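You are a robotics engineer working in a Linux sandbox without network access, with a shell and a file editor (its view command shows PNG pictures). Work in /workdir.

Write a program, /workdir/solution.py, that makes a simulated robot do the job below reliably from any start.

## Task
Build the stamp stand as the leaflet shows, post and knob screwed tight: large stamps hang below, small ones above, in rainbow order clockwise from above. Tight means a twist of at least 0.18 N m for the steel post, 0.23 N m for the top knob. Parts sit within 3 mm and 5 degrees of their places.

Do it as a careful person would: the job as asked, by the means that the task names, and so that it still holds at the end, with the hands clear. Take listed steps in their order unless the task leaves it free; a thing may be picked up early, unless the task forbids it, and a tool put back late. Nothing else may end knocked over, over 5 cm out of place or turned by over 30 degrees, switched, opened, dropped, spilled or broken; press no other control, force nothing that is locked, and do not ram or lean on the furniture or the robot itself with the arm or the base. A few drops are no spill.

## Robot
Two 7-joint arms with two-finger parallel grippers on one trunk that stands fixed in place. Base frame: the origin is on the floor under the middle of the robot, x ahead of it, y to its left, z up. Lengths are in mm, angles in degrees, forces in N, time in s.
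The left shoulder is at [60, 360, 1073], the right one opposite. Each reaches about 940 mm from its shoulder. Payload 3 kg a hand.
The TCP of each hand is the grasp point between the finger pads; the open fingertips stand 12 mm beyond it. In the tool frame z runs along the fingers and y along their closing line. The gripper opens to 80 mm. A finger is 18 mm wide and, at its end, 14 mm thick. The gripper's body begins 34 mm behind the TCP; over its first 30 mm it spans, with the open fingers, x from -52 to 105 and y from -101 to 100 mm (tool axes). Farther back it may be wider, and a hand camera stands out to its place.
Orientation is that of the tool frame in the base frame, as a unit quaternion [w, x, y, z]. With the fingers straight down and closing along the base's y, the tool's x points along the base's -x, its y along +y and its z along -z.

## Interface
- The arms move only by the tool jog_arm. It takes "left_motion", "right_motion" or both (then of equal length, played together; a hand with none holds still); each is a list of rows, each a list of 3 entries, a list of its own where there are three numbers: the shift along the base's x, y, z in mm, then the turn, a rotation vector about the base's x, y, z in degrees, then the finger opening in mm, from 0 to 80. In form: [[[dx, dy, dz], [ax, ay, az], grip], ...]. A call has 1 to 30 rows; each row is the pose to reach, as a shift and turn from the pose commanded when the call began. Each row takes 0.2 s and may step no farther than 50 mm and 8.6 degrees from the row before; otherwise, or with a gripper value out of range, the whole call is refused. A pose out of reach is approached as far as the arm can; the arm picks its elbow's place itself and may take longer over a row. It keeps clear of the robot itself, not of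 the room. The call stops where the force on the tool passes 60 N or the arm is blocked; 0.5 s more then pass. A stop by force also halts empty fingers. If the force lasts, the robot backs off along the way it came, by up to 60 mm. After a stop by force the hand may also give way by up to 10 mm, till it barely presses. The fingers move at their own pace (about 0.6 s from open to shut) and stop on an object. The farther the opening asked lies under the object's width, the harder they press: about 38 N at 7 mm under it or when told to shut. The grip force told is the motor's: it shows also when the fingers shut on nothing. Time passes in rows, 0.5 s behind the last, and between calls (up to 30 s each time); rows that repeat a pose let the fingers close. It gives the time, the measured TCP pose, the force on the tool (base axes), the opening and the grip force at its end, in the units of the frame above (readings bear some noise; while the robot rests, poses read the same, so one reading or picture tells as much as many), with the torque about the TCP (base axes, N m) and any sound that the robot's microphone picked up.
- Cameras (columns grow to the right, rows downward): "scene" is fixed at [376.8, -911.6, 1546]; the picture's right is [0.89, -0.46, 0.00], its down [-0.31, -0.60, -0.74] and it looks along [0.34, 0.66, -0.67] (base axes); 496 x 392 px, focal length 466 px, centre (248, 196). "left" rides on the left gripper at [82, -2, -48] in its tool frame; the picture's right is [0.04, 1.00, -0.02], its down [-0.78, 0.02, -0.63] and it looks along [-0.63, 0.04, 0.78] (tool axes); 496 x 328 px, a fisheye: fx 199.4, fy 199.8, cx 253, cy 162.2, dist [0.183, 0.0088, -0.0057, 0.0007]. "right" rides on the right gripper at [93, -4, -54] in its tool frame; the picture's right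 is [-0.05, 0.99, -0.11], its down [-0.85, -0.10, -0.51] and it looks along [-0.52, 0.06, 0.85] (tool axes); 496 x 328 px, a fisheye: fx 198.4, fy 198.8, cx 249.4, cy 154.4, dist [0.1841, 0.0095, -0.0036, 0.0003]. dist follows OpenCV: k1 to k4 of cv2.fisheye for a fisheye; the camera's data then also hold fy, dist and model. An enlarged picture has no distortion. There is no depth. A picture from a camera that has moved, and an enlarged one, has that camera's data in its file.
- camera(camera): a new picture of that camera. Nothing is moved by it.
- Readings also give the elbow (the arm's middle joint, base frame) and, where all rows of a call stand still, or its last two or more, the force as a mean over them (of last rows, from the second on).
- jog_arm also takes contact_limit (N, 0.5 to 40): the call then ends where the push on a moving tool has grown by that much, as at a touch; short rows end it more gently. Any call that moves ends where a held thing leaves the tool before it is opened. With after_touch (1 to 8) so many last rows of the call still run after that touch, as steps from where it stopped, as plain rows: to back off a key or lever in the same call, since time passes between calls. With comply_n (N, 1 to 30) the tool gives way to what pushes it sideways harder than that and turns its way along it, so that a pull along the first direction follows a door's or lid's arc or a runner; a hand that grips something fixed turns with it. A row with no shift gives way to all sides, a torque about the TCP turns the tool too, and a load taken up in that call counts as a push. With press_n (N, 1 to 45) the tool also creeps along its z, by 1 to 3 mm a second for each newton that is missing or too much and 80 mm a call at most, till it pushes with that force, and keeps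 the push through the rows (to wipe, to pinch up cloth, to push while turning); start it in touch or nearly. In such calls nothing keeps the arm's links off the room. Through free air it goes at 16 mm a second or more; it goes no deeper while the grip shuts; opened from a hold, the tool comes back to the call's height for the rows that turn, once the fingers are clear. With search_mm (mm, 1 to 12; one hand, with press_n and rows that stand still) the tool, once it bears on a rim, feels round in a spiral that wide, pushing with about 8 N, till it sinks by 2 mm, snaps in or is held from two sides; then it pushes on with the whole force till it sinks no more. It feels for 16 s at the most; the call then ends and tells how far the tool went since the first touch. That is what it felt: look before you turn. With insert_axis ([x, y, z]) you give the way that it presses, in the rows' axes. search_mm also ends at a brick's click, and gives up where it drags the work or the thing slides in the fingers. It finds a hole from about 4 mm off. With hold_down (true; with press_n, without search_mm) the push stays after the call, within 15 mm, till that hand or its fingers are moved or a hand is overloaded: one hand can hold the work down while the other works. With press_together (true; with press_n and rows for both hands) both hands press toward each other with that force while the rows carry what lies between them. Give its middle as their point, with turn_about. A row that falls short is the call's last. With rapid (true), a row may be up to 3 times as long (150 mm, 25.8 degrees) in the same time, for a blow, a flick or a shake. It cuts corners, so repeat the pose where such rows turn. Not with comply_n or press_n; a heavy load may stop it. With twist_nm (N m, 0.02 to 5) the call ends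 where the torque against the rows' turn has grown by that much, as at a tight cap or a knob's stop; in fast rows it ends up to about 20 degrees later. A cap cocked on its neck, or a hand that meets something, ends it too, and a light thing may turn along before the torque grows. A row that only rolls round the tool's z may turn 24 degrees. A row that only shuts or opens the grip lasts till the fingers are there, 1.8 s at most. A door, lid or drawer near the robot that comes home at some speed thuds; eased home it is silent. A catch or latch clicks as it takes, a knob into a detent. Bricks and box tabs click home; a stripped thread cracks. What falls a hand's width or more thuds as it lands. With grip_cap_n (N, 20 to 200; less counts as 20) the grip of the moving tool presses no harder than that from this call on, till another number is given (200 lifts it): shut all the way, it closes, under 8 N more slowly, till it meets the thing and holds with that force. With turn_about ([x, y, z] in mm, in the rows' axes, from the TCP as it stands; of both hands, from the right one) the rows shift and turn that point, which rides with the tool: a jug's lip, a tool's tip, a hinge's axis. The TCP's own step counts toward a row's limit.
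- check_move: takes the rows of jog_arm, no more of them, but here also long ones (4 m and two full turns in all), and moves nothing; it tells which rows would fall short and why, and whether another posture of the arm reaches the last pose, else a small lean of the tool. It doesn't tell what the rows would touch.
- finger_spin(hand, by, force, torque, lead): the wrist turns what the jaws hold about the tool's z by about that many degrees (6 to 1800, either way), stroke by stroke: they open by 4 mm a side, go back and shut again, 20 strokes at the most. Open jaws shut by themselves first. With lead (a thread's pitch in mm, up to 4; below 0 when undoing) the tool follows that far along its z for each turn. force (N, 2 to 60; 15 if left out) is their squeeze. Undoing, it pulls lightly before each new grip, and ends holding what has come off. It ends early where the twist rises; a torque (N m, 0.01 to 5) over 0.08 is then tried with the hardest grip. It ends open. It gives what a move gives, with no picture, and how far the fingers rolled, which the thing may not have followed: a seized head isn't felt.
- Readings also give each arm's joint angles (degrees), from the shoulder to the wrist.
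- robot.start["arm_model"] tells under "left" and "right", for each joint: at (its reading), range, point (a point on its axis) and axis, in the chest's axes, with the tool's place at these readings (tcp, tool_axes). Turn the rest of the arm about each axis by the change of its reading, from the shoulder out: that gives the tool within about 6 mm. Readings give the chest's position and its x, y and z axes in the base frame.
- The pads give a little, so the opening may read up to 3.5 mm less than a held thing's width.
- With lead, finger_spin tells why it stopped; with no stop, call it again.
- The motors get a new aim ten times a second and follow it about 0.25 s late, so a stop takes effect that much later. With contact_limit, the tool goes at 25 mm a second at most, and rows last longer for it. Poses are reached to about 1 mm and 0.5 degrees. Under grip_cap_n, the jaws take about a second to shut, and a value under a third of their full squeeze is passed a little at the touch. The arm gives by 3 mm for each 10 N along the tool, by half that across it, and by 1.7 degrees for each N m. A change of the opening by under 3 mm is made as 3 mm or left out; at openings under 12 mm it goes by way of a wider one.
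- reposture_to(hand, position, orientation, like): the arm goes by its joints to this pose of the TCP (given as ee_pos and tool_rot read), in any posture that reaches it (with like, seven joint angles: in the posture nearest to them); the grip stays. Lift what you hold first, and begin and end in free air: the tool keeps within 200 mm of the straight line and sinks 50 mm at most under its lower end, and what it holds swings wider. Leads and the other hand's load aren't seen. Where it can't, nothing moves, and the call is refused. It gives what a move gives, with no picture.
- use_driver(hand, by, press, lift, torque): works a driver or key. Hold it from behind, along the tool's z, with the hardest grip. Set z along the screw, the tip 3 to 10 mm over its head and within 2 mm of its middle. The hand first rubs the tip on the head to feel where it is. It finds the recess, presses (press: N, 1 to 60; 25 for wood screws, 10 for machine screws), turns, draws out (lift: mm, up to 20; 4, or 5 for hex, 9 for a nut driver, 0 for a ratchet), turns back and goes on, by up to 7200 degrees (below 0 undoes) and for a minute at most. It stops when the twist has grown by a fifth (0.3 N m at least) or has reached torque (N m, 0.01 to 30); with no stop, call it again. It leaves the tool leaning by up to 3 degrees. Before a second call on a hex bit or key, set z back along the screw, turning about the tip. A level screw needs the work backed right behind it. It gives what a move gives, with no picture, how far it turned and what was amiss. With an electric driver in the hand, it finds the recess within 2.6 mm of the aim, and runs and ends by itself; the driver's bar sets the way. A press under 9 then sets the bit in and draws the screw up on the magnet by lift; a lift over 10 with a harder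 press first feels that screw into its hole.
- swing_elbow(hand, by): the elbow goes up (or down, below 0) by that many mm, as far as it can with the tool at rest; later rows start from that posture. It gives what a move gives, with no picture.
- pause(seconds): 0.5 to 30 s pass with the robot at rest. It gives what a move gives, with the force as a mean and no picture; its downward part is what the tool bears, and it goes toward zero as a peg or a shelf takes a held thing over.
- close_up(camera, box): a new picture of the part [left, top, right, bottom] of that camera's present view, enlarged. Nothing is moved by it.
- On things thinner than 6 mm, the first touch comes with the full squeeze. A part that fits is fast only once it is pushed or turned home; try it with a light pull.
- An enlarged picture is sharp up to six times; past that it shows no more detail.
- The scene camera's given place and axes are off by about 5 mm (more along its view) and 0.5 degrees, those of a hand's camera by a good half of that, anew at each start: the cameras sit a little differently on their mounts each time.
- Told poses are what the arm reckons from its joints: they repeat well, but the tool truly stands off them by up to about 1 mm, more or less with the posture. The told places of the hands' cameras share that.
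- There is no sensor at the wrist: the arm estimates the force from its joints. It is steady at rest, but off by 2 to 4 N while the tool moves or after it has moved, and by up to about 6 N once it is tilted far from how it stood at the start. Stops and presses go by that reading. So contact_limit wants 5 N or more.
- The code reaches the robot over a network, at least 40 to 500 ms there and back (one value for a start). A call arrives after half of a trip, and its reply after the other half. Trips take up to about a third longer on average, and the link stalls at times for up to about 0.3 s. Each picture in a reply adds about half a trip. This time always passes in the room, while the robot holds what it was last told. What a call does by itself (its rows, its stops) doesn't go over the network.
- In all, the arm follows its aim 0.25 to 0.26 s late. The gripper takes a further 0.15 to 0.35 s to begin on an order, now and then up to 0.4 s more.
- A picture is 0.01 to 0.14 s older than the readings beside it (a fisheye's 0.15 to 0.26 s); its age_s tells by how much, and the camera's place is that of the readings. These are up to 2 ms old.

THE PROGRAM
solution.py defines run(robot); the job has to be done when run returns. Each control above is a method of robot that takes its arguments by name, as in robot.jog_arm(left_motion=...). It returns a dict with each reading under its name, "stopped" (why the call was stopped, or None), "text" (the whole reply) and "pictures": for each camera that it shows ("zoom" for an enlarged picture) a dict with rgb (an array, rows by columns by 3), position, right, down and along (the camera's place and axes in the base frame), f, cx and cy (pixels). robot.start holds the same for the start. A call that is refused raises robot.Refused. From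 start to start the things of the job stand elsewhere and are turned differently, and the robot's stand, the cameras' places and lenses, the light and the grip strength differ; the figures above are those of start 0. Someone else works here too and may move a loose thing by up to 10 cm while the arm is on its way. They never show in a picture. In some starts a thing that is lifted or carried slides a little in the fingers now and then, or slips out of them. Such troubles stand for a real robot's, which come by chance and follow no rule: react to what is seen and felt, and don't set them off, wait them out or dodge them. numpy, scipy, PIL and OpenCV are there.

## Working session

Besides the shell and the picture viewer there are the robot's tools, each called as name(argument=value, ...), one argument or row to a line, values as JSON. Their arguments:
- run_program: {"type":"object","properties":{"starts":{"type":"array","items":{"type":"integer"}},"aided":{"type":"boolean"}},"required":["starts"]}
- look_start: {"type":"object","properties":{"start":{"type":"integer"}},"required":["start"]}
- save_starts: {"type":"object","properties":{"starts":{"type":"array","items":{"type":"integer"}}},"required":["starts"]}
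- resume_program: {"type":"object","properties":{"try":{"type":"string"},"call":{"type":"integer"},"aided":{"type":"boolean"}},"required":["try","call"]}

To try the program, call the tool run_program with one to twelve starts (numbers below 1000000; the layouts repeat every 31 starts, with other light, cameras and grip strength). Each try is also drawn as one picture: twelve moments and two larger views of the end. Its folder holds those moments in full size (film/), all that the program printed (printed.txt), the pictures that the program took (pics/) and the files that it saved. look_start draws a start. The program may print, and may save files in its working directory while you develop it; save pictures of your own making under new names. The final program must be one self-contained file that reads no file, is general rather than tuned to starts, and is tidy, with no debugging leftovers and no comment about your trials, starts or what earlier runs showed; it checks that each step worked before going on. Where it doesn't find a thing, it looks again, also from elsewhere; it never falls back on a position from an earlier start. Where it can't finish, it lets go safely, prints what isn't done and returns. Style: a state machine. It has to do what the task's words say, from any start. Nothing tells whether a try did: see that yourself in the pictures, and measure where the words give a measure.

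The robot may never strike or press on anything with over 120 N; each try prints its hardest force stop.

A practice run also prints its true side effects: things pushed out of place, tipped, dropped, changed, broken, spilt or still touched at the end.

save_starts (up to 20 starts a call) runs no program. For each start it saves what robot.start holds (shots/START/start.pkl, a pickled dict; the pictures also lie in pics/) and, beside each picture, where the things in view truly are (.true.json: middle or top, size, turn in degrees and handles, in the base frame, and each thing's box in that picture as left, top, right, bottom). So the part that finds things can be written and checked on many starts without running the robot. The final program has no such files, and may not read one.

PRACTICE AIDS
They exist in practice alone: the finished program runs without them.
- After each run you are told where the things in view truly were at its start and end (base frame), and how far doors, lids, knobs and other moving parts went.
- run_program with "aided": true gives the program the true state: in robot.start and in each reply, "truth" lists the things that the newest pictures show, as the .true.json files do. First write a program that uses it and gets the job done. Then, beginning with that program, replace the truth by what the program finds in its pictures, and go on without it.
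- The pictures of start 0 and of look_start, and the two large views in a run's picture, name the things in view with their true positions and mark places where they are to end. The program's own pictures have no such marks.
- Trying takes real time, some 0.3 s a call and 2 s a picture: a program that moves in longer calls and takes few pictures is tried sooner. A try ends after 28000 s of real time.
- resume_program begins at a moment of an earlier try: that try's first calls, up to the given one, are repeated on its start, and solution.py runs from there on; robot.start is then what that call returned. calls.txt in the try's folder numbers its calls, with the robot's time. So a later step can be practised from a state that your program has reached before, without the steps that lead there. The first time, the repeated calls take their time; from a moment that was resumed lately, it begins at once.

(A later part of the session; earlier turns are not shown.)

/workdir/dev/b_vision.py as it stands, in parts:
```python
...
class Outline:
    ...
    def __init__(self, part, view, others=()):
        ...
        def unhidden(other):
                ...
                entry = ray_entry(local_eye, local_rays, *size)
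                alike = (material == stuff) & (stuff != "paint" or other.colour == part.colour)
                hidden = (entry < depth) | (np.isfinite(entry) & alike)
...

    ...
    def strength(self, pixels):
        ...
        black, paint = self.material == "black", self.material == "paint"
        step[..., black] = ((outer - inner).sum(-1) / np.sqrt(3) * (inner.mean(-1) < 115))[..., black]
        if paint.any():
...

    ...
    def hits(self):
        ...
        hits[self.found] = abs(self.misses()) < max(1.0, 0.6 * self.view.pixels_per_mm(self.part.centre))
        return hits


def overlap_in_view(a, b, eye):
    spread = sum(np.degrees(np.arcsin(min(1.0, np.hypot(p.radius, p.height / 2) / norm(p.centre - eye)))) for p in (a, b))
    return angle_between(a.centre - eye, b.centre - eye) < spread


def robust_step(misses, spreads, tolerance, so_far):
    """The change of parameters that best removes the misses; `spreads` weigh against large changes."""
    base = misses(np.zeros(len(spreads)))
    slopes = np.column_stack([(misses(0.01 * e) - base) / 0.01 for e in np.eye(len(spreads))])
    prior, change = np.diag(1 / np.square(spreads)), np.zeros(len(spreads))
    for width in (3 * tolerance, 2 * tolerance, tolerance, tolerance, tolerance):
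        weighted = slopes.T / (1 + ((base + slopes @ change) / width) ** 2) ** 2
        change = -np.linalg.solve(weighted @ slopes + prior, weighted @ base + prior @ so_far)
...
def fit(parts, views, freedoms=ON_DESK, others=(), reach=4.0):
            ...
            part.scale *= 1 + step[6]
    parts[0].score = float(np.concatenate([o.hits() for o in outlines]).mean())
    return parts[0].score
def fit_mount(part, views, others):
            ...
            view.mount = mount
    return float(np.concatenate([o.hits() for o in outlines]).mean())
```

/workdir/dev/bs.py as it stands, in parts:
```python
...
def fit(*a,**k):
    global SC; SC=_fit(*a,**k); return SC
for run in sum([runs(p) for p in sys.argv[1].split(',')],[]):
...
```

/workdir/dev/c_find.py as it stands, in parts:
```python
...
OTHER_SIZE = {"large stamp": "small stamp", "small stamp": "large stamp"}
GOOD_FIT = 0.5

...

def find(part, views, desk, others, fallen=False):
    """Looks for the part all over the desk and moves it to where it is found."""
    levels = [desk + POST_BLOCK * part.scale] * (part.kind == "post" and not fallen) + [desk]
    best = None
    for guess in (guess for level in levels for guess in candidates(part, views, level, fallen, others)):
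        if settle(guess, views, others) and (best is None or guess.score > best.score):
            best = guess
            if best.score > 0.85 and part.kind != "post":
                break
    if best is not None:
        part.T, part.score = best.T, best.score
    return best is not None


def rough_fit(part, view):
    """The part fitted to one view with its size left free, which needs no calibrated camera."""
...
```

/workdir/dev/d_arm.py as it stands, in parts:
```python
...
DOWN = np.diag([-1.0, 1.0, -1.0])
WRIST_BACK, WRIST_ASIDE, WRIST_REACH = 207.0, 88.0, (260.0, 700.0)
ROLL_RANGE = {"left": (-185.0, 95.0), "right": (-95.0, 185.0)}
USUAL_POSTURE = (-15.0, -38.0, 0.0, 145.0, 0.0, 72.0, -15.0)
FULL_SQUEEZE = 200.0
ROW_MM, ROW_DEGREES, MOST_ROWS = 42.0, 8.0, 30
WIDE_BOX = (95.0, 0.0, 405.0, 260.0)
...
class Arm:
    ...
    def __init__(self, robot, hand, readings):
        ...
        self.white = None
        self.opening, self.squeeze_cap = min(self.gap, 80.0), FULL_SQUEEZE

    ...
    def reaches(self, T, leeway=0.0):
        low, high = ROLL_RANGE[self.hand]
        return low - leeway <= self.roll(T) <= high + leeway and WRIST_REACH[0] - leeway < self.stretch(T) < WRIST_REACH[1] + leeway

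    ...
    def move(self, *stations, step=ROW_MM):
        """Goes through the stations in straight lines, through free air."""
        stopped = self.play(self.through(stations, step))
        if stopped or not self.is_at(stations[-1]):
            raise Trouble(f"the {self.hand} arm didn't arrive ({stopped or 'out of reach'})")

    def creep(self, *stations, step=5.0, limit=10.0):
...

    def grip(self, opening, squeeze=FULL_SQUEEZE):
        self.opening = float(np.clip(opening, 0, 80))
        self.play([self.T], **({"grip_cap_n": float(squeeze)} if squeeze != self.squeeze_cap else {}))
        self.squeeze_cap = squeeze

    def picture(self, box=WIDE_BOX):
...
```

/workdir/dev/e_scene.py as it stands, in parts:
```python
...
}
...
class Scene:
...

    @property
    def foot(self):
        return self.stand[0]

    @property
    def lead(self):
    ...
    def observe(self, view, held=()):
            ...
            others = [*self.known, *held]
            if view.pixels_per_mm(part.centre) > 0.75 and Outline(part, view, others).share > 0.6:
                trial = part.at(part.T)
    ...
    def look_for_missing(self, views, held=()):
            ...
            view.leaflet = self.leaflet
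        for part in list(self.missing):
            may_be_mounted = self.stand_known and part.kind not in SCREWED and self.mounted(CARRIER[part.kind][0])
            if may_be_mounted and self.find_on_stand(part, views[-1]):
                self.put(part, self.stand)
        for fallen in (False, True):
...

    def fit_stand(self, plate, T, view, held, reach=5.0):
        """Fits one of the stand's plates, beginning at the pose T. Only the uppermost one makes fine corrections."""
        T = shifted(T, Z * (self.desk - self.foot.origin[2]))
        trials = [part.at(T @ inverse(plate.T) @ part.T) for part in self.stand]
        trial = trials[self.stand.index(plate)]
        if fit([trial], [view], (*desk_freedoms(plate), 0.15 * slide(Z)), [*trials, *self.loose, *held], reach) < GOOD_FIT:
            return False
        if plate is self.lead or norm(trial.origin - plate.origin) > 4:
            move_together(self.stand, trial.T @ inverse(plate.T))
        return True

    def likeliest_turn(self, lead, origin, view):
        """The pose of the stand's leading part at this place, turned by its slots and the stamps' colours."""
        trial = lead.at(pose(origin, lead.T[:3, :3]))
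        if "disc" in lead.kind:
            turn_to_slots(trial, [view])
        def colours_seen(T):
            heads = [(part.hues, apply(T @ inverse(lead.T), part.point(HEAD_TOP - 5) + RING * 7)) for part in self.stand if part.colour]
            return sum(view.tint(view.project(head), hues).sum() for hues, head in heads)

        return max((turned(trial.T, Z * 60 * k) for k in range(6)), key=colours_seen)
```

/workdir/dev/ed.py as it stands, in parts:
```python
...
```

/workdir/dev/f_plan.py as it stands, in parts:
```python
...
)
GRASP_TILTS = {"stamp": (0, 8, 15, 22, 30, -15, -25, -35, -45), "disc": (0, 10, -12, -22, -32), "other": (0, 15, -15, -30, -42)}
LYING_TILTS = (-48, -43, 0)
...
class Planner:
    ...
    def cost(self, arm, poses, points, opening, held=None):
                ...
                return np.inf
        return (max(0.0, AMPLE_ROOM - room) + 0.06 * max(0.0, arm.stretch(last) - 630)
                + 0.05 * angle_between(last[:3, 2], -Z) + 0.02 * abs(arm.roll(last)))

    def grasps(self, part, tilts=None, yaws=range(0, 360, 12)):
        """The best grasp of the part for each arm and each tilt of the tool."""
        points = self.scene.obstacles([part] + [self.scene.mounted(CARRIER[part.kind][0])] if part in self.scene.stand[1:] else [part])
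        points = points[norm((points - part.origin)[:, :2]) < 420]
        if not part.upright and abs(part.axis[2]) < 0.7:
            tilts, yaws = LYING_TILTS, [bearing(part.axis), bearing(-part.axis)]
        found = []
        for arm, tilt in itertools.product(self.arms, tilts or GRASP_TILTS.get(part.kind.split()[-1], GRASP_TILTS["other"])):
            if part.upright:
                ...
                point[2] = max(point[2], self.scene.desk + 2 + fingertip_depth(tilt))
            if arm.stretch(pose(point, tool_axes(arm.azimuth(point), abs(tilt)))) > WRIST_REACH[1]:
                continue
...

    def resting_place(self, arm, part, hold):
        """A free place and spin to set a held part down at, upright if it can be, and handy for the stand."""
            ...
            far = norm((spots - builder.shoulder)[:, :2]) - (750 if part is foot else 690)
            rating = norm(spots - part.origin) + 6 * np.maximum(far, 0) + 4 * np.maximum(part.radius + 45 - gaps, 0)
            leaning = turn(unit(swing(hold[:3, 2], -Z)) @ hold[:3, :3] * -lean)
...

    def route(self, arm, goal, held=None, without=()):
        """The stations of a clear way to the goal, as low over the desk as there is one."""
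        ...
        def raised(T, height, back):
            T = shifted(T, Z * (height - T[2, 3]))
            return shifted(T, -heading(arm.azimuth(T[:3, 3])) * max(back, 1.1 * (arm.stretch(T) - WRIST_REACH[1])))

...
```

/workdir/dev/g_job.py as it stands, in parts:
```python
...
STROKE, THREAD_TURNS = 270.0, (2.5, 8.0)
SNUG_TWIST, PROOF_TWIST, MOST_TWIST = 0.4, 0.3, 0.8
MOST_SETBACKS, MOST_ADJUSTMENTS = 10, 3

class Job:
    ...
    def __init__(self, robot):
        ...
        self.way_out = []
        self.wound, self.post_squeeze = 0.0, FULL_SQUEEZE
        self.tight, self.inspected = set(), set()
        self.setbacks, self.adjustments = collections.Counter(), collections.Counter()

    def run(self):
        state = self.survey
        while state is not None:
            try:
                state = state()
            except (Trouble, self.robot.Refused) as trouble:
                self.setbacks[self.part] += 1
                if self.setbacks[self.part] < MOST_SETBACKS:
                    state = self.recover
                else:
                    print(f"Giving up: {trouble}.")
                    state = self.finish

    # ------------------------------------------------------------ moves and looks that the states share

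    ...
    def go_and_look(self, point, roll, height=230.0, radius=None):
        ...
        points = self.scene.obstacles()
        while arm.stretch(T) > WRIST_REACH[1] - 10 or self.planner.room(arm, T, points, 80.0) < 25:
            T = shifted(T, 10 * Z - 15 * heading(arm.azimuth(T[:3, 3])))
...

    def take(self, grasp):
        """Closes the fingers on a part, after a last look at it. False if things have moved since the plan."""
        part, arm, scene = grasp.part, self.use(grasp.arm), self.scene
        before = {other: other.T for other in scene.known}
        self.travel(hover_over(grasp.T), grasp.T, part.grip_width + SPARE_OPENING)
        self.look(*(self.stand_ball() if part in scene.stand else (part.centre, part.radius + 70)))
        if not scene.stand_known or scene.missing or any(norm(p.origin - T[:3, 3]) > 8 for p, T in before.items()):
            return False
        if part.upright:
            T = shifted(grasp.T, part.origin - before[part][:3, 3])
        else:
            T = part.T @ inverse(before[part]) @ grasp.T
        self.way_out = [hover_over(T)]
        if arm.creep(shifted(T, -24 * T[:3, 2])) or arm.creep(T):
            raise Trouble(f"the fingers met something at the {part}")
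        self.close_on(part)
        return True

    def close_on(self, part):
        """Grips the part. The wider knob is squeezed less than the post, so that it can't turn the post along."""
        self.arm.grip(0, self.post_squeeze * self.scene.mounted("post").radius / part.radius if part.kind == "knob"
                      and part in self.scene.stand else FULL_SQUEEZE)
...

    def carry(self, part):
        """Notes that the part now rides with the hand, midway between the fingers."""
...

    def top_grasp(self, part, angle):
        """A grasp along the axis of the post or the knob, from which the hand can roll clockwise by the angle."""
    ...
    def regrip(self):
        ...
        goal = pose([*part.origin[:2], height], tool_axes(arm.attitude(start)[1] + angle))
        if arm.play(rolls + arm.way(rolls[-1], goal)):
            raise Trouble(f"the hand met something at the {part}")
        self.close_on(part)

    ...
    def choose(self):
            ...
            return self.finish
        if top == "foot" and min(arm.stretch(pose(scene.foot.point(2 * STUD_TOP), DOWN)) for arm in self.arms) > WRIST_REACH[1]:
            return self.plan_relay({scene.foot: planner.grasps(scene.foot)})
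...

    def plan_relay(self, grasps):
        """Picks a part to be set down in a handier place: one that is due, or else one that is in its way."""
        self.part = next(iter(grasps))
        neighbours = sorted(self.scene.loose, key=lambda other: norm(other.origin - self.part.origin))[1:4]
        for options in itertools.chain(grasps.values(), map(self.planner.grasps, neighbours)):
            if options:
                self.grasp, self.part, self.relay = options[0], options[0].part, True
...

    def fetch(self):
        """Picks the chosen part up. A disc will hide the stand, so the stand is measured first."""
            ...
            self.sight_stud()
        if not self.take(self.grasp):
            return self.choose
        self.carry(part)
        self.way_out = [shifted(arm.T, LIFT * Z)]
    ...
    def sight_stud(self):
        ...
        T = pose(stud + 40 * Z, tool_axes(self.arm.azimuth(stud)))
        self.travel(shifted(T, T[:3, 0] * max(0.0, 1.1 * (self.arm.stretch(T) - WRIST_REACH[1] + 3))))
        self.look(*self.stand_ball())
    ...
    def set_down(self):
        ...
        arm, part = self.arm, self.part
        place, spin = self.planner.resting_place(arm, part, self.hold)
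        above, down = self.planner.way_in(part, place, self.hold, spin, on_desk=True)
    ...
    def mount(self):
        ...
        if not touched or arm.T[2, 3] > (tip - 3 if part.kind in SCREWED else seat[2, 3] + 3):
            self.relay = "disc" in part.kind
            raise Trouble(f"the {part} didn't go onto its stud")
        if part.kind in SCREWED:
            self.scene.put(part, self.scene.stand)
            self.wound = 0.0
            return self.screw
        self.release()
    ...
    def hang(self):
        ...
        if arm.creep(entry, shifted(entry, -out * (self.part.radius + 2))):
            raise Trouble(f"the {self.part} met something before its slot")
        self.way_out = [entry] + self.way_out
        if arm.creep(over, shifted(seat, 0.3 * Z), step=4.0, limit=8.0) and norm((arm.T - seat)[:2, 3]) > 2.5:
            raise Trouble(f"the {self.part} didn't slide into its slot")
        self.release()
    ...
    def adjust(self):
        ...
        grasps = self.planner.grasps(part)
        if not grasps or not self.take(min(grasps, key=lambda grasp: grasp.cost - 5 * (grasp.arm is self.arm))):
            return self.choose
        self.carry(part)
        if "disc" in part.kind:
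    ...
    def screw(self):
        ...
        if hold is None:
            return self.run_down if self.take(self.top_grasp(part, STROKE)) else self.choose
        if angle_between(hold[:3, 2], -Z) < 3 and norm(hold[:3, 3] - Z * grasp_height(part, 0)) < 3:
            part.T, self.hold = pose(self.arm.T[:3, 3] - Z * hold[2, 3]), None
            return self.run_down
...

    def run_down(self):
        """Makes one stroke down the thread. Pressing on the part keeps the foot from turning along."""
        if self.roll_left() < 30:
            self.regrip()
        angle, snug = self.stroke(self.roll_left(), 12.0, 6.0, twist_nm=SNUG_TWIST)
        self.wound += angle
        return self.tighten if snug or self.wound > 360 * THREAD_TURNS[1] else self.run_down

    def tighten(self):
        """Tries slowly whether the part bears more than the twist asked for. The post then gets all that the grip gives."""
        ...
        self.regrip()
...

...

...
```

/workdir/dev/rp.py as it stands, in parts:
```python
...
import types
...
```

```bash
cd /workdir/dev; cat > /tmp/e.py <<'E'
from ed import *
sub('b_vision.py','''        return hits


def overlap''','''        return hits

    def in_the_dark(self):
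        """For each outline point, whether it is black against a dark ground, where no edge need show."""
        beyond = sample(self.view.rgb, self.view.project(self.points()) + 3 * self.normals)
        return (self.material == "black") & (beyond.mean(-1) < 75)


def borne_out(outlines):
    """The share of the outlines that the pictures confirm."""
    hits, dark = (np.concatenate(column) for column in zip(*((o.hits(), o.in_the_dark()) for o in outlines)))
    return float(hits.sum() / (len(hits) - 0.7 * (dark & ~hits).sum()))


def overlap''')
sub('b_vision.py','parts[0].score = float(np.concatenate([o.hits() for o in outlines]).mean())','parts[0].score = borne_out(outlines)')
sub('b_vision.py','return float(np.concatenate([o.hits() for o in outlines]).mean())','return borne_out(outlines)')
between('e_scene.py','    def fit_stand','    def likeliest_turn','''    def fit_stand(self, plate, T, view, held, reach=5.0):
        """Fits one of the stand's plates, beginning at the pose T. Only the uppermost one makes fine corrections."""
        T = shifted(T, Z * (self.desk - self.foot.origin[2]))
        others = [*(part.at(T @ inverse(plate.T) @ part.T) for part in self.stand), *self.loose, *held]
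        trial, freedoms = plate.at(T), (*desk_freedoms(plate), 0.15 * slide(Z))
        if fit([trial], [view], freedoms, others, reach) < 0.85 and "disc" in plate.kind:
            second = trial.at(trial.T)
            turn_to_slots(second, [view])
            if fit([second], [view], freedoms, others) > trial.score + 0.03:
                trial = second
        if trial.score >= GOOD_FIT and (plate is self.lead or norm(trial.origin - plate.origin) > 4):
            move_together(self.stand, trial.T @ inverse(plate.T))
        return trial.score >= GOOD_FIT

''')
sub('bs.py',"global SC; SC=_fit(*a,**k); return SC","global SC; r=_fit(*a,**k); SC=max(SC,r); return r")
sub('bs.py',"            ok=sc","            SC=0; ok=sc")
E
python3 -c "exec(open('/tmp/e.py').read())"; python3 bs.py '011_start12,012_*' | sed 's/np.float64//g'
cat > /tmp/var.py <<'E'
s=open('/workdir/dev/b_vision.py').read()
s=s.replace('alike = (material == stuff) & (','alike = (material == stuff) & (stuff != "black" or other is part) & (')
s=s.replace('((outer - inner).sum(-1) / np.sqrt(3) * (inner.mean(-1) < 115))[..., black]','(np.where(outer.mean(-1)<75,1.5*abs((outer - inner).sum(-1)),(outer - inner).sum(-1)) / np.sqrt(3) * (inner.mean(-1) < 115))[..., black]')
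exec(s)
E
python3 bs.py '011_start12,012_*' /tmp/var.py | sed 's/np.float64//g'
```

```text
107 fail [] score pct [0.73 0.81 0.93] err [0.66 1.38 1.65 1.78] yaw [0.31 0.59 0.7  0.84]
worst [('start3', 237, 0.88, (1.8), (0.3), (0.38)), ('start12', 510, 0.98, (1.4), (0.6), (0.44)), ('start0', 278, 0.95, (1.3), (0.5), (0.44)), ('start12', 426, 0.87, (1.8), (0.0), (0.49)), ('start12', 268, 0.93, (1.4), (0.4), (0.44))]
neg false accept [('start12', 188, 0.62, (6.0), (4.7)), ('start0', 309, 0.73, (4.8), (0.4)), ('start5', 233, 0.59, (0.9), (9.4))]
137 fail [] score pct [0.8  0.89 0.96] err [0.64 1.36 1.58 1.88] yaw [0.32 0.58 0.74 1.4 ]
worst [('start12', 262, 0.89, (1.3), (0.7), (0.35)), ('start12', 510, 0.97, (1.4), (0.6), (0.44)), ('start0', 309, 0.95, (0.6), (1.4), (0.36)), ('start3', 286, 0.77, (1.9), (0.0), (0.38)), ('start0', 278, 0.97, (1.3), (0.5), (0.44))]
neg false accept [('start12', 188, 0.69, (8.9), (0.4)), ('start12', 208, 0.79, (6.2), (3.5)), ('start12', 262, 0.67, (15.1), (8.0)), ('start12', 498, 0.51, (13.2), (14.8)), ('start0', 242, 0.92, (0.9), (3.5)), ('start0', 266, 0.89, (0.6), (4.5)), ('start0', 309, 0.74, (9.1), (2.8)), ('start10', 194, 0.5, (8.9), (0.1)), ('start10', 240, 0.57, (6.0), (1.7)), ('start3', 217, 0.82, (6.6), (3.2)), ('start3', 286, 0.66, (7.8), (6.3)), ('start3', 309, 0.6, (15.5), (6.8)), ('start3', 345, 0.76, (5.6), (2.5)), ('start3', 349, 0.78, (5.8), (7.7)), ('start3', 372, 0.84, (1.1), (2.6)), ('start3', 381, 0.73, (6.6), (3.0)), ('start5', 305, 0.73, (6.7), (1.8)), ('start5', 478, 0.81, (0.4), (11.6)), ('start5', 564, 0.76, (10.1), (14.0)), ('start5', 569, 0.52, (15.8), (22.3)), ('start5', 573, 0.8, (0.6), (15.9)), ('start5', 604, 0.58, (5.3), (3.1)), ('start5', 635, 0.58, (14.1), (0.1)), ('start5', 705, 0.88, (0.4), (7.5))]
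```

```bash
cd /workdir/dev; cat > bh.py <<'E'
# benchmark of hold fits on logged views
exec(open('/workdir/dev/rp.py').read())
if len(sys.argv)>2: exec(open(sys.argv[2]).read())
R=[];N=[]
for run in sum([runs(p) for p in sys.argv[1].split(',')],[]):
    for n in sorted({n for n,l in lines(run,'  hold ')}):
        job,v=rv(run,n); p=job.part; t=DV.truth.get(tname(p))
        if not t: continue
        h=measure_hold(p,job.hold,v,job.scene.known); e=p.at(v.tool@h).centre-t['centre']; e0=p.at(v.tool@job.hold).centre-t['centre']
        R.append((norm(e),norm(e0),run[4:],n,str(p),e.round(1)))
        rng=np.random.default_rng(n); d=rng.uniform(2,8); a=rng.normal()*4
        if 'disc' in p.kind: d/=2; a/=2
        h2=inverse(v.tool)@shifted(turned(v.tool@h,v.tool[:3,1]*a,v.tool[:3,3]),Z*d)
        h3=measure_hold(p,h2,v,job.scene.known); e=p.at(v.tool@h3).centre-t['centre']
        N.append((norm(e),round(d,1),round(a,1),run[4:],n,str(p),e.round(1)))
print(len(R),'err',np.percentile([r[0] for r in R],[50,90,100]),'before',np.percentile([r[1] for r in R],[50,90,100]),'slid',np.percentile([r[0] for r in N],[50,90,100]))
for L in (R,N):
    for r in sorted(L,key=lambda r:-r[0])[:5]: print(*r[1:])
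E
python3 bh.py '011_start12,012_*'
```

```text
140 err [0.98 1.63 8.2 ] before [ 0.88  1.48 26.56] slid [1.34 2.37 8.28]
1.0291139954134336 start5 498 small red stamp [-2.9  6.2 -4.4]
2.204834369369698 start12 121 post [-0.2 -1.3  2.2]
26.557271918240158 start12 117 post [ 0.4 -1.2  2. ]
1.6352223120047642 start10 658 small disc [-0.2 -1.4 -1.5]
2.1599025527539473 start12 188 large blue stamp [-0.6  1.9 -0.6]
5.2 0.7 start8 204 large blue stamp [-6.1  4.3  3.6]
6.7 4.4 start5 498 small red stamp [-2.1  4.  -3. ]
4.8 2.4 start0 165 post [-1.1  0.8  5.1]
7.0 6.7 start3 340 large orange stamp [-2.5  2.6  2.3]
5.8 4.8 start3 313 large orange stamp [-2.8  0.2  2.3]
```

```bash
cd /workdir/dev; cat > /tmp/a.py <<'E'
exec(open('/workdir/dev/rp.py').read())
ims=[]
for run,n in (('012_start5',498),('012_start5',478)):
    job,v=rv(run,n); p=job.held()[0]; print(DV.truth[tname(p)]['size'],p.scale)
    closing=v.tool[:3,1]; across=unit(np.cross(closing,Z)); q=p.at(p.T)
    print(fit([q],[v],[slide(Z),slide(closing),.04*slide(across),pivot(closing)],job.scene.known,2.5),q.origin-p.origin)
    r=p.at(v.tool@measure_hold(p,job.hold,v,job.scene.known)); print(fit([r],[v],[],job.scene.known,1.2))
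    ims+=[draw(v,[x],job.scene.known,k=3,crop=500) for x in (p,q,r)]
show(ims,3)
E
python3 /tmp/a.py
```

```text
[25.0, 25.0, 75.0] 1.0438376910316933
0.7215189873417721 [-0.87  0.7  -0.18]
0.8235294117647058
[25.0, 25.0, 75.0] 1.0438376910316933
0.9545454545454546 [-0.93  0.11 -0.04]
0.9545454545454546
```

View /tmp/m.png

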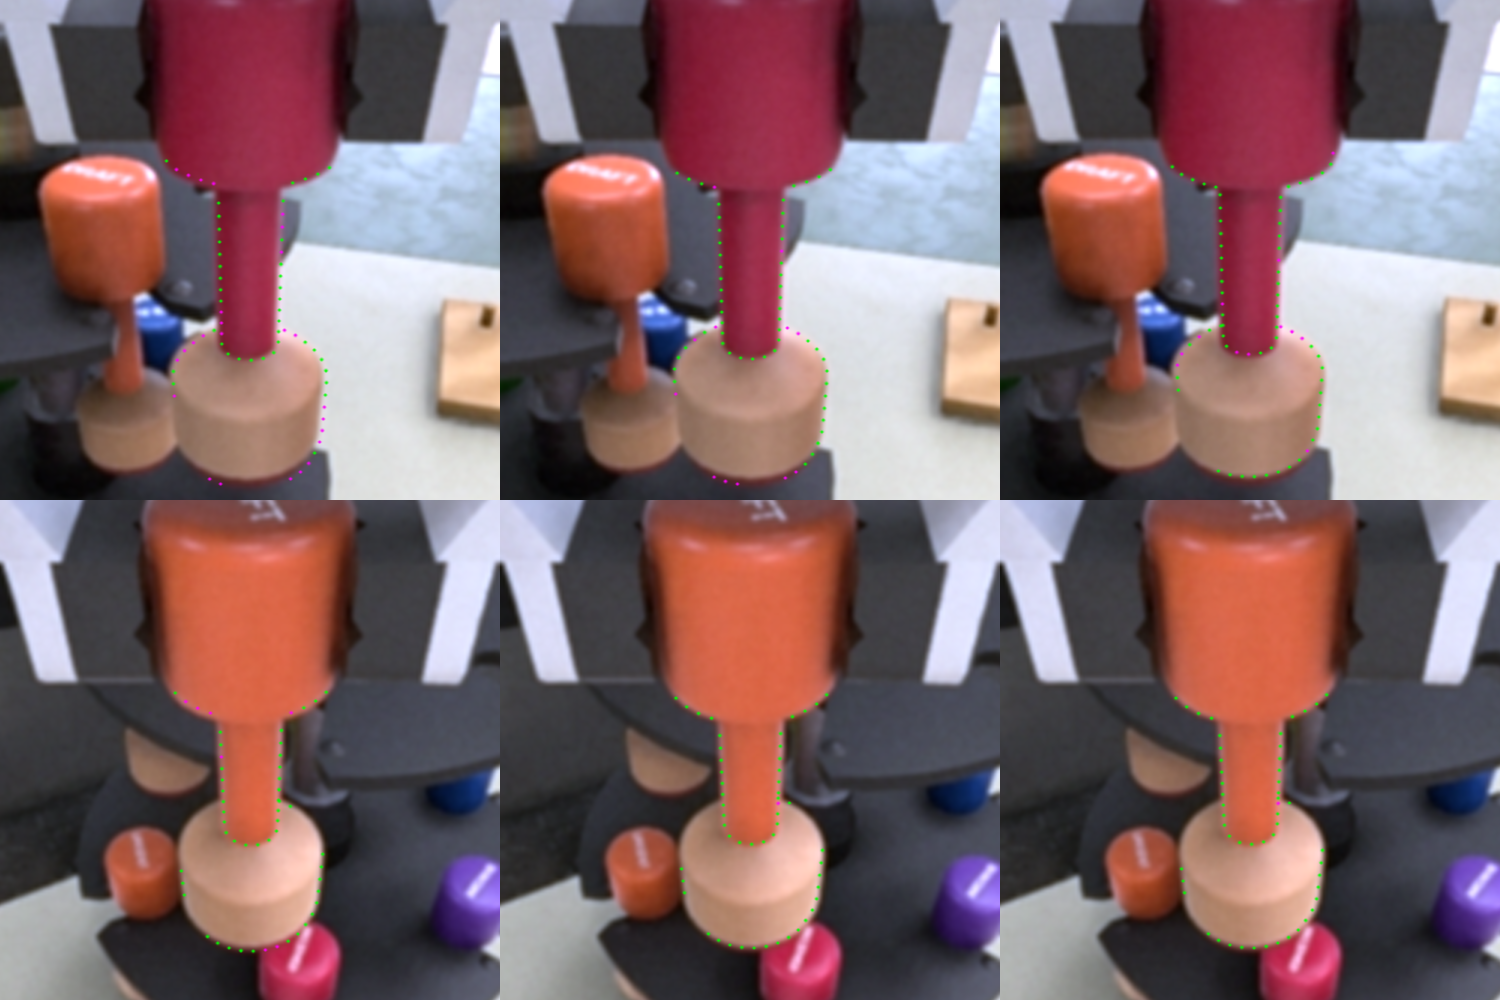

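```bash
cd /workdir/dev; cat > /tmp/e.py <<'E'
from ed import *
between('c_find.py','    best = None\n    guesses = [(0, 0, 0.04','','''    best, to_beat = hold, GOOD_FIT
    guesses = [(0, 0, 0.04, 2.5, 0.12)] + [(drop, swung, 0.08, 4.0, 0.03) for drop in (0, 6, 12, 18, 24) for swung in (0, 15, -15)]
    for drop, swung, play, reach, lead in guesses:
        trial = part.at(shifted(turned(view.tool @ hold, closing * swung, view.tool[:3, 3]), -drop * Z))
        if spin:
            turn_to_slots(trial, [view])
        if fit([trial], [view], [slide(Z), slide(closing), play * slide(across), pivot(closing), *spin], others, reach) > to_beat:
            best, to_beat = inverse(view.tool) @ trial.T, trial.score + lead
        if to_beat > 0.88:
            break
    return best
''')
between('c_find.py','def find(part','def rough_fit','''def find(part, views, desk, others, fallen=False):
    """Looks for the part all over the desk. Returns its likeness at the best place, if there is one."""
    levels = [desk + POST_BLOCK * part.scale] * (part.kind == "post" and not fallen) + [desk]
    best = None
    for guess in (guess for level in levels for guess in candidates(part, views, level, fallen, others)):
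        if settle(guess, views, others) and (best is None or guess.score > best.score):
            best = guess
            if best.score > 0.85 and part.kind != "post":
                break
    return best


''')
sub('c_find.py','GOOD_FIT = 0.5','GOOD_FIT, SURE_FIT = 0.5, 0.65')
sub('e_scene.py','''            for part in list(self.missing):
                if find(part, views, self.desk, [*self.known, *held], fallen):
                    self.put(part, self.loose)
''','''            for sought in list(self.missing):
                found = find(sought, views, self.desk, [*self.known, *held], fallen)
                if found is not None and (found.score >= SURE_FIT or len(views) > 1 and not fallen):
                    part = self.identify(found, views) if sought.colour else sought
                    part.T, part.score = found.T, found.score
                    self.put(part, self.loose)

    def identify(self, stamp, views):
        """Which of the missing stamps this one is, by its hue and by where they were last seen."""
        hue = hue_of(stamp, views, self.known)
        return min((part for part in self.missing if (part.kind, part.hues) == (stamp.kind, stamp.hues)),
                   key=lambda part: abs(part.hue - hue) - 30 * (norm(part.origin - stamp.origin) < 10))
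''')
sub('e_scene.py','if trial.score >= GOOD_FIT and (plate is','if trial.score >= SURE_FIT and (plate is')
sub('e_scene.py','        return trial.score >= GOOD_FIT\n','        return trial.score >= SURE_FIT\n')
sub('e_scene.py','Outline(part, view, others).share > 0.6:','Outline(part, view, others).share > (0.35 if part.kind in PLATES else 0.6):')
# arm
sub('d_arm.py','WRIST_BACK, WRIST_ASIDE, WRIST_REACH = 207.0, 88.0, (260.0, 700.0)','WRIST_BACK, WRIST_ASIDE = 207.0, 88.0\nLEAST_STRETCH, EASY_STRETCH, MOST_STRETCH = 260.0, 695.0, 714.0')
sub('d_arm.py','return low - leeway <= self.roll(T) <= high + leeway and WRIST_REACH[0] - leeway < self.stretch(T) < WRIST_REACH[1] + leeway','return low - leeway <= self.roll(T) <= high + leeway and LEAST_STRETCH - leeway < self.stretch(T) < MOST_STRETCH + leeway / 4')
sub('d_arm.py','''        stopped = self.play(self.through(stations, step))
        if stopped or''','''        stopped = self.play(self.through(stations, step))
        if not stopped and not self.is_at(stations[-1]) and self.is_at(stations[-1], 12.0):
            stopped = self.play(self.through(stations[-1:], step))
        if stopped or''')
# planner
sub('f_plan.py','"stamp": (0, 8, 15, 22, 30, -15, -25, -35, -45)','"stamp": (0, 8, 15, 22, 30, 38, 45, -15, -25, -35, -45, -55)')
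sub('f_plan.py','"other": (0, 15, -15, -30, -42)}','"other": (0, 15, 28, -15, -30, -42, -52)}')
sub('f_plan.py','GRASP_TILTS = {"stamp": (0, 8, 15, 22, 30, 38, 45, -15, -25, -35, -45, -55), "disc": (0, 10, -12, -22, -32), "other": (0, 15, 28, -15, -30, -42, -52)}',
'GRASP_TILTS = {"stamp": (0, 8, 15, 22, 30, 38, 45, -15, -25, -35, -45, -55), "disc": (0, 10, -12, -22, -32),\n               "other": (0, 15, 28, -15, -30, -42, -52)}')
sub('f_plan.py','0.06 * max(0.0, arm.stretch(last) - 630)\n','np.interp(arm.stretch(last), (630, EASY_STRETCH, MOST_STRETCH), (0, 4, 9))\n')
sub('f_plan.py','abs(tilt)))) > WRIST_REACH[1]:','abs(tilt)))) > MOST_STRETCH:')
sub('f_plan.py','1.1 * (arm.stretch(T) - WRIST_REACH[1])))','1.1 * (arm.stretch(T) - EASY_STRETCH)))')
sub('f_plan.py','''    def grasps(self, part, tilts=None, yaws=range(0, 360, 12)):
        """The best grasp of the part for each arm and each tilt of the tool."""
        points = self.scene.obstacles([part] + [self.scene.mounted(CARRIER[part.kind][0])] if part in self.scene.stand[1:] else [part])
        points = points[norm((points - part.origin)[:, :2]) < 420]
''','''    def grasps(self, part, without=None):
        """The best grasp of the part for each arm and each tilt of the tool, as if `without` weren't there."""
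        if part in self.scene.stand[1:]:
            without = self.scene.mounted(CARRIER[part.kind][0])
        points = self.scene.obstacles([part, without])
        points = points[norm((points - part.origin)[:, :2]) < 420]
        tilts, yaws = GRASP_TILTS.get(part.kind.split()[-1], GRASP_TILTS["other"]), range(0, 360, 12)
''')
sub('f_plan.py','itertools.product(self.arms, tilts or GRASP_TILTS.get(part.kind.split()[-1], GRASP_TILTS["other"])):','itertools.product(self.arms, tilts):')
between('f_plan.py','    def resting_place','    def route','''    def clearing_move(self, grasps):
        """A grasp for moving a part to a handier place: one that is due, or else one that is in the way of those."""
        options = [choice[0] for choice in grasps.values() if choice]
        if options:
            return min(options, key=lambda grasp: grasp.cost)
        pairs = sorted(((part, other) for part in grasps for other in self.scene.loose if other not in grasps),
                       key=lambda pair: norm(pair[0].origin - pair[1].origin))
        pairs = [(part, other) for part, other in pairs if norm(part.origin - other.origin) < 220]
        for _, other in sorted(pairs, key=lambda pair: not self.grasps(*pair)):
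            for grasp in self.grasps(other):
                return grasp
        raise Trouble(f"the {next(iter(grasps))} can't be gripped")

    def resting_place(self, arm, part, hold, away_from):
        """A free place and spin to set a held part down at, upright if it can be, and handy for the stand."""
        foot = self.scene.foot
        builder = min(self.arms, key=lambda other: norm(foot.origin - other.shoulder))
        for lean in (0, 12, 90, 108):
            spots, gaps = self.scene.free_spots(part, part.height + 10 if lean >= 90 else part.radius + 12)
            far = norm((spots - builder.shoulder)[:, :2]) - (740 if part is foot else 690)
            way = norm((spots - away_from)[:, :2])
            rating = way + 300 * (way < 35) + 6 * np.maximum(far, 0) + 4 * np.maximum(part.radius + 55 - gaps, 0)
            leaning = turn(unit(swing(hold[:3, 2], -Z)) @ hold[:3, :3] * -lean)
            tried = []
            for spot in spots[np.argsort(rating)]:
                if len(tried) < 40 and norm(spot - arm.shoulder) < 950 and all(norm(spot - other) > 30 for other in tried):
                    tried.append(spot)
                    place = pose(spot - Z * part.at(pose(rotation=leaning)).lowest, leaning)
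                    cost, spin = self.placing(arm, part, hold, place, on_desk=True)
                    if cost < EASY_COST:
                        return place, spin
        raise Trouble(f"there is no place to set the {part} down")

''')
# job
sub('g_job.py','SNUG_TWIST, PROOF_TWIST, MOST_TWIST = 0.4, 0.3, 0.8\nMOST_SETBACKS, MOST_ADJUSTMENTS = 10, 3','SNUG_TWIST, PROOF_TWIST, MOST_TWIST = 0.4, 0.33, 0.8\nMOST_VISITS, MOST_ADJUSTMENTS = 20, 3')
sub('g_job.py','''        self.wound, self.post_squeeze = 0.0, FULL_SQUEEZE
''','''        self.wound = 0.0
''')
sub('g_job.py','self.setbacks, self.adjustments = collections.Counter(), collections.Counter()','self.adjustments = collections.Counter()')
between('g_job.py','    def run(self):','    # ------------------------------------------------------------ moves','''    def run(self):
        state, visits, last_trouble = self.survey, collections.Counter(), "the work doesn't get on"
        while state is not None:
            visits[state, self.part] += 1
            if visits[state, self.part] > MOST_VISITS:
                print(f"Giving up: {last_trouble}.")
                state = self.finish
            try:
                state = state()
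            except (Trouble, self.robot.Refused) as trouble:
                state, last_trouble = self.recover, trouble

''')
between('g_job.py','    def take(self','    def carry','''    def take(self, grasp):
        """Closes the fingers on a part, looking twice on the way in whether things are still as planned."""
        part, arm, scene, T = grasp.part, self.use(grasp.arm), self.scene, grasp.T
        self.travel(hover_over(T), T, part.grip_width + SPARE_OPENING)
        for short in (24.0, 0.0):
            before = {other: other.T for other in scene.known}
            self.look(*(self.stand_ball() if part in scene.stand else () if part.kind in PLATES else (part.centre, part.radius + 60)))
            if not scene.stand_known or scene.missing or any(norm(other.origin - was[:3, 3]) > 8 for other, was in before.items()):
                raise Trouble(f"things have moved near the {part}")
            T = shifted(T, part.origin - before[part][:3, 3]) if part.upright else part.T @ inverse(before[part]) @ T
            self.way_out = [hover_over(T)]
            if arm.creep(shifted(T, -short * T[:3, 2])):
                raise Trouble(f"the fingers met something at the {part}")
        self.close_on(part)

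    def close_on(self, part):
        self.arm.grip(0)
        if abs(self.arm.gap + 1 - part.grip_width) > 4.5:
            raise Trouble(f"the fingers didn't close on the {part}")

''')
sub('g_job.py','while arm.stretch(T) > WRIST_REACH[1] - 10 or','while arm.stretch(T) > EASY_STRETCH or')
sub('g_job.py','''        if arm.play(rolls + arm.way(rolls[-1], goal)):
            raise Trouble(f"the hand met something at the {part}")
''','''        if arm.play(rolls):
            raise Trouble(f"the hand met something at the {part}")
        arm.move(goal)
''')
sub('g_job.py','for arm in self.arms) > WRIST_REACH[1]:','for arm in self.arms) > EASY_STRETCH + 10:')
between('g_job.py','    def plan_relay','    def fetch','''    def plan_relay(self, grasps):
        self.grasp = self.planner.clearing_move(grasps)
        self.part, self.relay = self.grasp.part, True
        return self.fetch

''')
sub('g_job.py','''        if not self.take(self.grasp):
            return self.choose
''','''        self.take(self.grasp)
''')
sub('g_job.py','(self.arm.stretch(T) - WRIST_REACH[1] + 3)','(self.arm.stretch(T) - EASY_STRETCH)')
sub('g_job.py','resting_place(arm, part, self.hold)','resting_place(arm, part, self.hold, part.origin)')
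sub('g_job.py','''        if not grasps or not self.take(min(grasps, key=lambda grasp: grasp.cost - 5 * (grasp.arm is self.arm))):
            return self.choose
''','''        if not grasps:
            return self.choose
        self.take(min(grasps, key=lambda grasp: grasp.cost - 5 * (grasp.arm is self.arm)))
''')
sub('g_job.py','''            return self.run_down if self.take(self.top_grasp(part, STROKE)) else self.choose
''','''            self.take(self.top_grasp(part, STROKE))
            return self.run_down
''')
between('g_job.py','    def run_down','    def inspect','''    def run_down(self):
        """Makes one stroke down the thread. Pressing on the part keeps the foot from turning along.

        The knob goes slowly near the end, since a late stop would turn the post and the small disc along.
        """
        if self.roll_left() < 30:
            self.regrip()
        gently = self.part.kind == "knob" and self.wound > 360 * THREAD_TURNS[0] - STROKE / 2
        angle, snug = self.stroke(self.roll_left(), 3.0 if gently else 12.0, 6.0, twist_nm=PROOF_TWIST if gently else SNUG_TWIST)
        self.wound += angle
        return self.tighten if snug or self.wound > 360 * THREAD_TURNS[1] else self.run_down

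    def tighten(self):
        """Tries with a fresh grip whether the part bears more than the twist asked for, at once and without turning."""
        part, scene = self.part, self.scene
        self.regrip()
        overdue = self.wound > 360 * THREAD_TURNS[1]
        angle, firm = self.stroke(30.0, 1.5, 9.0 if overdue else 6.0, twist_nm=PROOF_TWIST)
        self.wound += angle
        if overdue and not firm:
            raise Trouble(f"the {part} doesn't get tight")
        if not firm or angle > 6:
            return self.tighten if firm else self.run_down
        if self.wound < 360 * THREAD_TURNS[0]:
            self.wound += self.stroke(self.roll_left() - STROKE, 6.0, 0.0)[0]
            raise Trouble(f"the {part} binds on its thread")
        if part.kind == "post":
            self.stroke(20.0, 3.0, 8.0, twist_nm=MOST_TWIST)
        self.release()
        part.T = scene.place_of(part)
        self.tight.add(part)
        scene.stand_known = False
        self.look(*self.stand_ball())
        return self.choose

    def turn_stand(self):
        """Takes the stand's weight by its top and turns it clockwise, to bring empty slots to the front."""
        scene = self.scene
        self.part = scene.mounted("knob") or scene.mounted("post")
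        self.take(self.top_grasp(self.part, self.stand_turn))
        angle, _ = self.stroke(self.stand_turn, 8.0, -7.0)
        move_together(scene.stand, turned(pose(), -angle * Z, self.part.origin))
        self.release()
        scene.stand_known = False
        self.look(*self.stand_ball())
        return self.choose

''')
sub('g_job.py','''            shown = {stamp for''','''            scene.follow_lower_tier(view)
            shown = {stamp for''')
sub('e_scene.py','''    def likeliest_turn''','''    def follow_lower_tier(self, view):
        """Measures how the large disc and its stamps are turned against the small disc."""
        tier = [part for part in self.stand if part.kind.startswith("large")]
        trials = [[part.at(turned(part.T, Z * angle, tier[0].origin)) for part in tier] for angle in (0, 7, 14)]
        best = max(trials, key=lambda trial: fit(trial, [view], desk_freedoms(tier[0]), self.known))
        if best[0].score >= SURE_FIT and tier[0] is not self.lead:
            move_together(tier, best[0].T @ inverse(tier[0].T))

    def likeliest_turn''')
sub('g_job.py','arm.grip(arm.gap + SPARE_OPENING)','arm.grip(max(arm.gap, self.part.grip_width) + SPARE_OPENING)')
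sub('d_arm.py','''    def grip(self, opening, squeeze=FULL_SQUEEZE):
        self.opening = float(np.clip(opening, 0, 80))
        self.play([self.T], **({"grip_cap_n": float(squeeze)} if squeeze != self.squeeze_cap else {}))
        self.squeeze_cap = squeeze
''','''    def grip(self, opening):
        self.opening = float(np.clip(opening, 0, 80))
        self.play([self.T])
''')
sub('d_arm.py','self.opening, self.squeeze_cap = min(self.gap, 80.0), FULL_SQUEEZE','self.opening = min(self.gap, 80.0)')
sub('d_arm.py','FULL_SQUEEZE = 200.0\n','')
sub('d_arm.py','''    @property
    def squeeze(self):
        return self.readings[f"{self.hand}_grasp_force"]

''','')
sub('z_dev.py',' squeeze_cap=a.squeeze_cap,','')
sub('z_dev.py',' post_squeeze=job.post_squeeze,','')
sub('f_plan.py','def resting_place(self, arm, part, hold, away_from):','def resting_place(self, arm, part, hold):')
sub('f_plan.py','(spots - away_from)','(spots - part.origin)')
sub('g_job.py','resting_place(arm, part, self.hold, part.origin)','resting_place(arm, part, self.hold)')
E
python3 -c "exec(open('/tmp/e.py').read())"; grep -n 'WRIST_REACH\|setbacks' [a-g]_*.py z_dev.py; python3 bh.py '011_start12,012_*'; python3 bs.py '011_start12,012_*' | sed 's/np.float64//g'
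```

```text
140 err [0.98 1.61 2.51] before [ 0.88  1.48 26.56] slid [1.56 3.76 7.2 ]
2.204834369369698 start12 121 post [-0.2 -1.3  2.2]
1.6352223120047642 start10 658 small disc [-0.2 -1.4 -1.5]
2.1599025527539473 start12 188 large blue stamp [-0.6  1.9 -0.6]
1.9574256481273824 start12 208 large yellow stamp [ 0.5 -1.6  1. ]
26.557271918240158 start12 117 post [ 0.6 -1.1  1.5]
7.3 3.6 start12 117 post [-2.  -2.6  6.4]
7.6 1.4 start0 260 large green stamp [ 4.  -3.1 -3.1]
3.4 4.3 start0 309 large purple stamp [ 4.6  1.6 -3.4]
6.7 4.4 start5 498 small red stamp [-2.2  4.2 -3.1]
4.8 2.4 start0 165 post [-1.1  0.8  5.1]
107 fail [('start10', 234, 0.63)] score pct [0.73 0.81 0.93] err [0.66 1.38 1.65 1.78] yaw [0.32 0.59 0.7  0.84]
worst [('start3', 237, 0.88, (1.8), (0.3), (0.38)), ('start12', 510, 0.98, (1.4), (0.6), (0.44)), ('start0', 278, 0.95, (1.3), (0.5), (0.44)), ('start12', 426, 0.87, (1.8), (0.0), (0.49)), ('start12', 268, 0.93, (1.4), (0.4), (0.44))]
neg false accept [('start0', 309, 0.73, (4.8), (0.4))]
```

```bash
cd /workdir/dev; cat > /tmp/e.py <<'E'
from ed import *
sub('c_find.py','if to_beat > 0.88:','if trial.score > 0.85:')
sub('e_scene.py','''            return sum(view.tint(view.project(head), hues).sum() for hues, head in heads)

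        return max((turned(trial.T, Z * 60 * k) for k in range(6)), key=colours_seen)
''','''            return sum((view.sees(head) & (view.tint(view.project(head), hues) > 0.45)).mean() for hues, head in heads)

        step = max(range(-2, 4), key=lambda step: colours_seen(turned(trial.T, Z * 60 * step)) - 0.15 * np.sqrt(abs(step)))
        return turned(trial.T, Z * 60 * step)
''')
sub('c_find.py','GOOD_FIT, SURE_FIT = 0.5, 0.65','GOOD_FIT, SURE_FIT = 0.5, 0.6')
E
python3 -c "exec(open('/tmp/e.py').read())"; python3 bh.py '011_start12,012_*' | head -1
cat > /tmp/a.py <<'E'
exec(open('/workdir/dev/rp.py').read())
import time
# re-indexing after knob / turn views
for run,n in (('011_start12',394),('012_start5',428),('012_start10',180),('012_start3',274),('012_start8',242)):
    out=[]
    for k in range(6):
        job,v=rv(run,n); sc=job.scene; move_together(sc.stand,turned(pose(),Z*60*k,sc.lead.origin)); sc.stand_known=False; sc.follow_stand(v,[])
        e=[norm(p.centre-DV.truth[tname(p)]['centre']) for p in sc.stand if p.colour]; out.append((sc.stand_known,round(max(e+[0]))))
    print(run,n,len(sc.stand),out)
# far stamps
for run in ('012_start0','012_start8','012_start10','012_start1','012_start4','012_start7'):
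    L=lines(run,'plan turn 0 None')
    if L:
        job=rs(run,L[0][0]); t=time.time(); s=job.choose(); g=job.grasp
        print(run,L[0][0],s.__name__,job.relay,job.stand_turn,job.part,g.arm.hand,g.tilt,round(g.cost,1),round(g.arm.stretch(g.T)),'%.1f'%(time.time()-t))
    else: print(run,open(f'/workdir/runs/{run}/log.txt').read()[-300:])
E
python3 /tmp/a.py
```

```text
140 err [0.98 1.61 2.51] before [ 0.88  1.48 26.56] slid [1.56 3.76 7.2 ]
011_start12 394 11 [(True, 9), (True, 9), (True, 9), (True, 67), (True, 67), (True, 67)]
012_start5 428 11 [(True, 9), (True, 59), (True, 109), (True, 129), (True, 116), (True, 72)]
012_start10 180 5 [(True, 2), (True, 2), (True, 2), (True, 2), (True, 2), (True, 2)]
012_start3 274 7 [(True, 2), (True, 2), (True, 2), (True, 2), (True, 2), (True, 2)]
012_start8 242 7 [(True, 1), (True, 1), (True, 1), (True, 1), (True, 1), (True, 1)]
012_start0 315 fetch False 0 large blue stamp right 38 7.5 698 0.1
012_start8 272 fetch False 0 large orange stamp right 38 7.6 699 0.0
012_start10 240 turn_stand False 240 large orange stamp right 38 10.8 713 0.2
012_start1 z 0.01 gap 79.9 0.0 q [-130   -6  104  156  -12    2 -152]  
 270   349   TROUBLE Trouble("the small disc isn't where it was")
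 270   349 FINISH None right
 272   354     . r 21 [400.1, -500.7, 1114.4] F [-0.2, -1.2, -1.2] Mz 0.02 gap 79.9 0.0 q [-80 -52  46 142  34  81 -54]  
 272   354 END cpu 15

012_start4 2, 0.3, 0.3] Mz 0.06 gap 80.0 0.0 q [-55 -36  68 136  37  65  41]  
 162   208   TROUBLE Trouble("the foot isn't where it was")
 162   208 FINISH None right
 164   211     . r 9 [399.6, -500.3, 1114.9] F [-0.8, -0.1, 0.6] Mz -0.01 gap 80.0 0.1 q [-50 -37  23 144  15  71 -36]  
 164   211 END cpu 12

012_start7  Mz 0.22 gap 80.1 0.0 q [-139  -19  135  134   23   13 -179]  
 336   418   TROUBLE Trouble("the small disc isn't where it was")
 336   418 FINISH None right
 338   424     . r 23 [399.7, -500.4, 1114.7] F [0.0, -1.8, 0.0] Mz 0.11 gap 80.1 0.0 q [-82 -53  46 142  36  82 -55]  
 338   424 END cpu 17
```

```bash
cd /workdir/dev; cat > /tmp/e.py <<'E'
from ed import *
sub('b_vision.py','''        """For each outline point, whether it is black against a dark ground, where no edge need show."""''','''        """For each outline point, whether it is black or rubber against a dark ground, where no edge need show."""''')
sub('b_vision.py','''        return (self.material == "black") & (beyond.mean(-1) < 75)''','''        return ((self.material == "black") | (self.material == "wood") & (self.local[:, 2] < 2)) & (beyond.mean(-1) < 75)''')
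sub('c_find.py','(0, 0, 0.04, 2.5, 0.12)','(0, 0, 0.04, 2.5, 0.06)')
sub('g_job.py','''        self.tight.add(part)
        scene.stand_known = False
        self.look(*self.stand_ball())
        return self.choose
''','''        self.tight.add(part)
        return self.remeasure
''')
sub('g_job.py','''        self.release()
        scene.stand_known = False
        self.look(*self.stand_ball())
        return self.choose
''','''        self.release()
        return self.remeasure

    def remeasure(self):
        """Finds out anew how the stand is turned, after the hand has twisted it."""
        self.scene.stand_known = False
        self.look_at_stand(np.clip(-self.arm.side * self.arm.roll(self.arm.T), -60, 100))
        return self.choose
''')
sub('g_job.py','''            view = self.go_and_look(scene.lead.origin, roll, 120.0, 125.0)
''','''            view = self.look_at_stand(roll)
''')
sub('g_job.py','''            scene.follow_lower_tier(view)
''','')
sub('g_job.py','''    def take(self''','''    def look_at_stand(self, roll):
        view = self.go_and_look(self.scene.lead.origin - 20 * Z, roll, 140.0, 125.0)
        if self.scene.stand_known and self.scene.mounted("small disc"):
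            self.scene.follow_lower_tier(view)
        return view

    def take(self''')
sub('e_scene.py',' >= SURE_FIT and tier[0] is not self.lead:',' >= SURE_FIT:')
sub('g_job.py','''            self.relay = "disc" in part.kind
            raise Trouble(f"the {part} didn't go onto its stud")''','''            raise self.miss("didn't go onto its stud")''')
sub('g_job.py','''raise Trouble(f"the {self.part} met something before its slot")''','''raise self.miss("met something before its slot")''')
sub('g_job.py','''raise Trouble(f"the {self.part} didn't slide into its slot")''','''raise self.miss("didn't slide into its slot")''')
sub('g_job.py','''    def top_grasp''','''    def miss(self, what):
        """The trouble of a part that missed its place. Every second time it is set down and gripped anew."""
        self.misses[self.part] += 1
        self.relay = self.misses[self.part] % 2 == 0 or "disc" in self.part.kind
        return Trouble(f"the {self.part} {what}")

    def top_grasp''')
sub('g_job.py','self.adjustments = collections.Counter()','self.misses, self.adjustments = collections.Counter(), collections.Counter()')
sub('z_dev.py','tighten turn_stand inspect','tighten turn_stand remeasure inspect')
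sub('z_dev.py',"patch(None, 'fit', ","patch(Scene, 'follow_lower_tier', lambda r, sc, v: log('  lower', '%.1f' % sc.off_place(sc.lead)[1], terr(sc.mounted('large disc'))))\npatch(None, 'fit', ")
E
python3 -c "exec(open('/tmp/e.py').read())"; python3 bh.py '011_start12,012_*' | head -3; W=150 ./lg 012_start7 0 40 | head -12; ./mk TRUTH_LOOKS=True STOP_TIME=1700
```

```text
140 err [0.98 1.61 2.51] before [ 0.88  1.48 26.56] slid [1.55 3.71 7.2 ]
2.204834369369698 start12 121 post [-0.2 -1.3  2.2]
1.6352223120047642 start10 658 small disc [-0.2 -1.4 -1.5]
 0 0 SURVEY None right
 12 14 CALIBRATE None right
 30 32 TROUBLE Trouble("the small disc isnt where it was")
 30 32 RECOVER None right
 30 32 SURVEY None right
```

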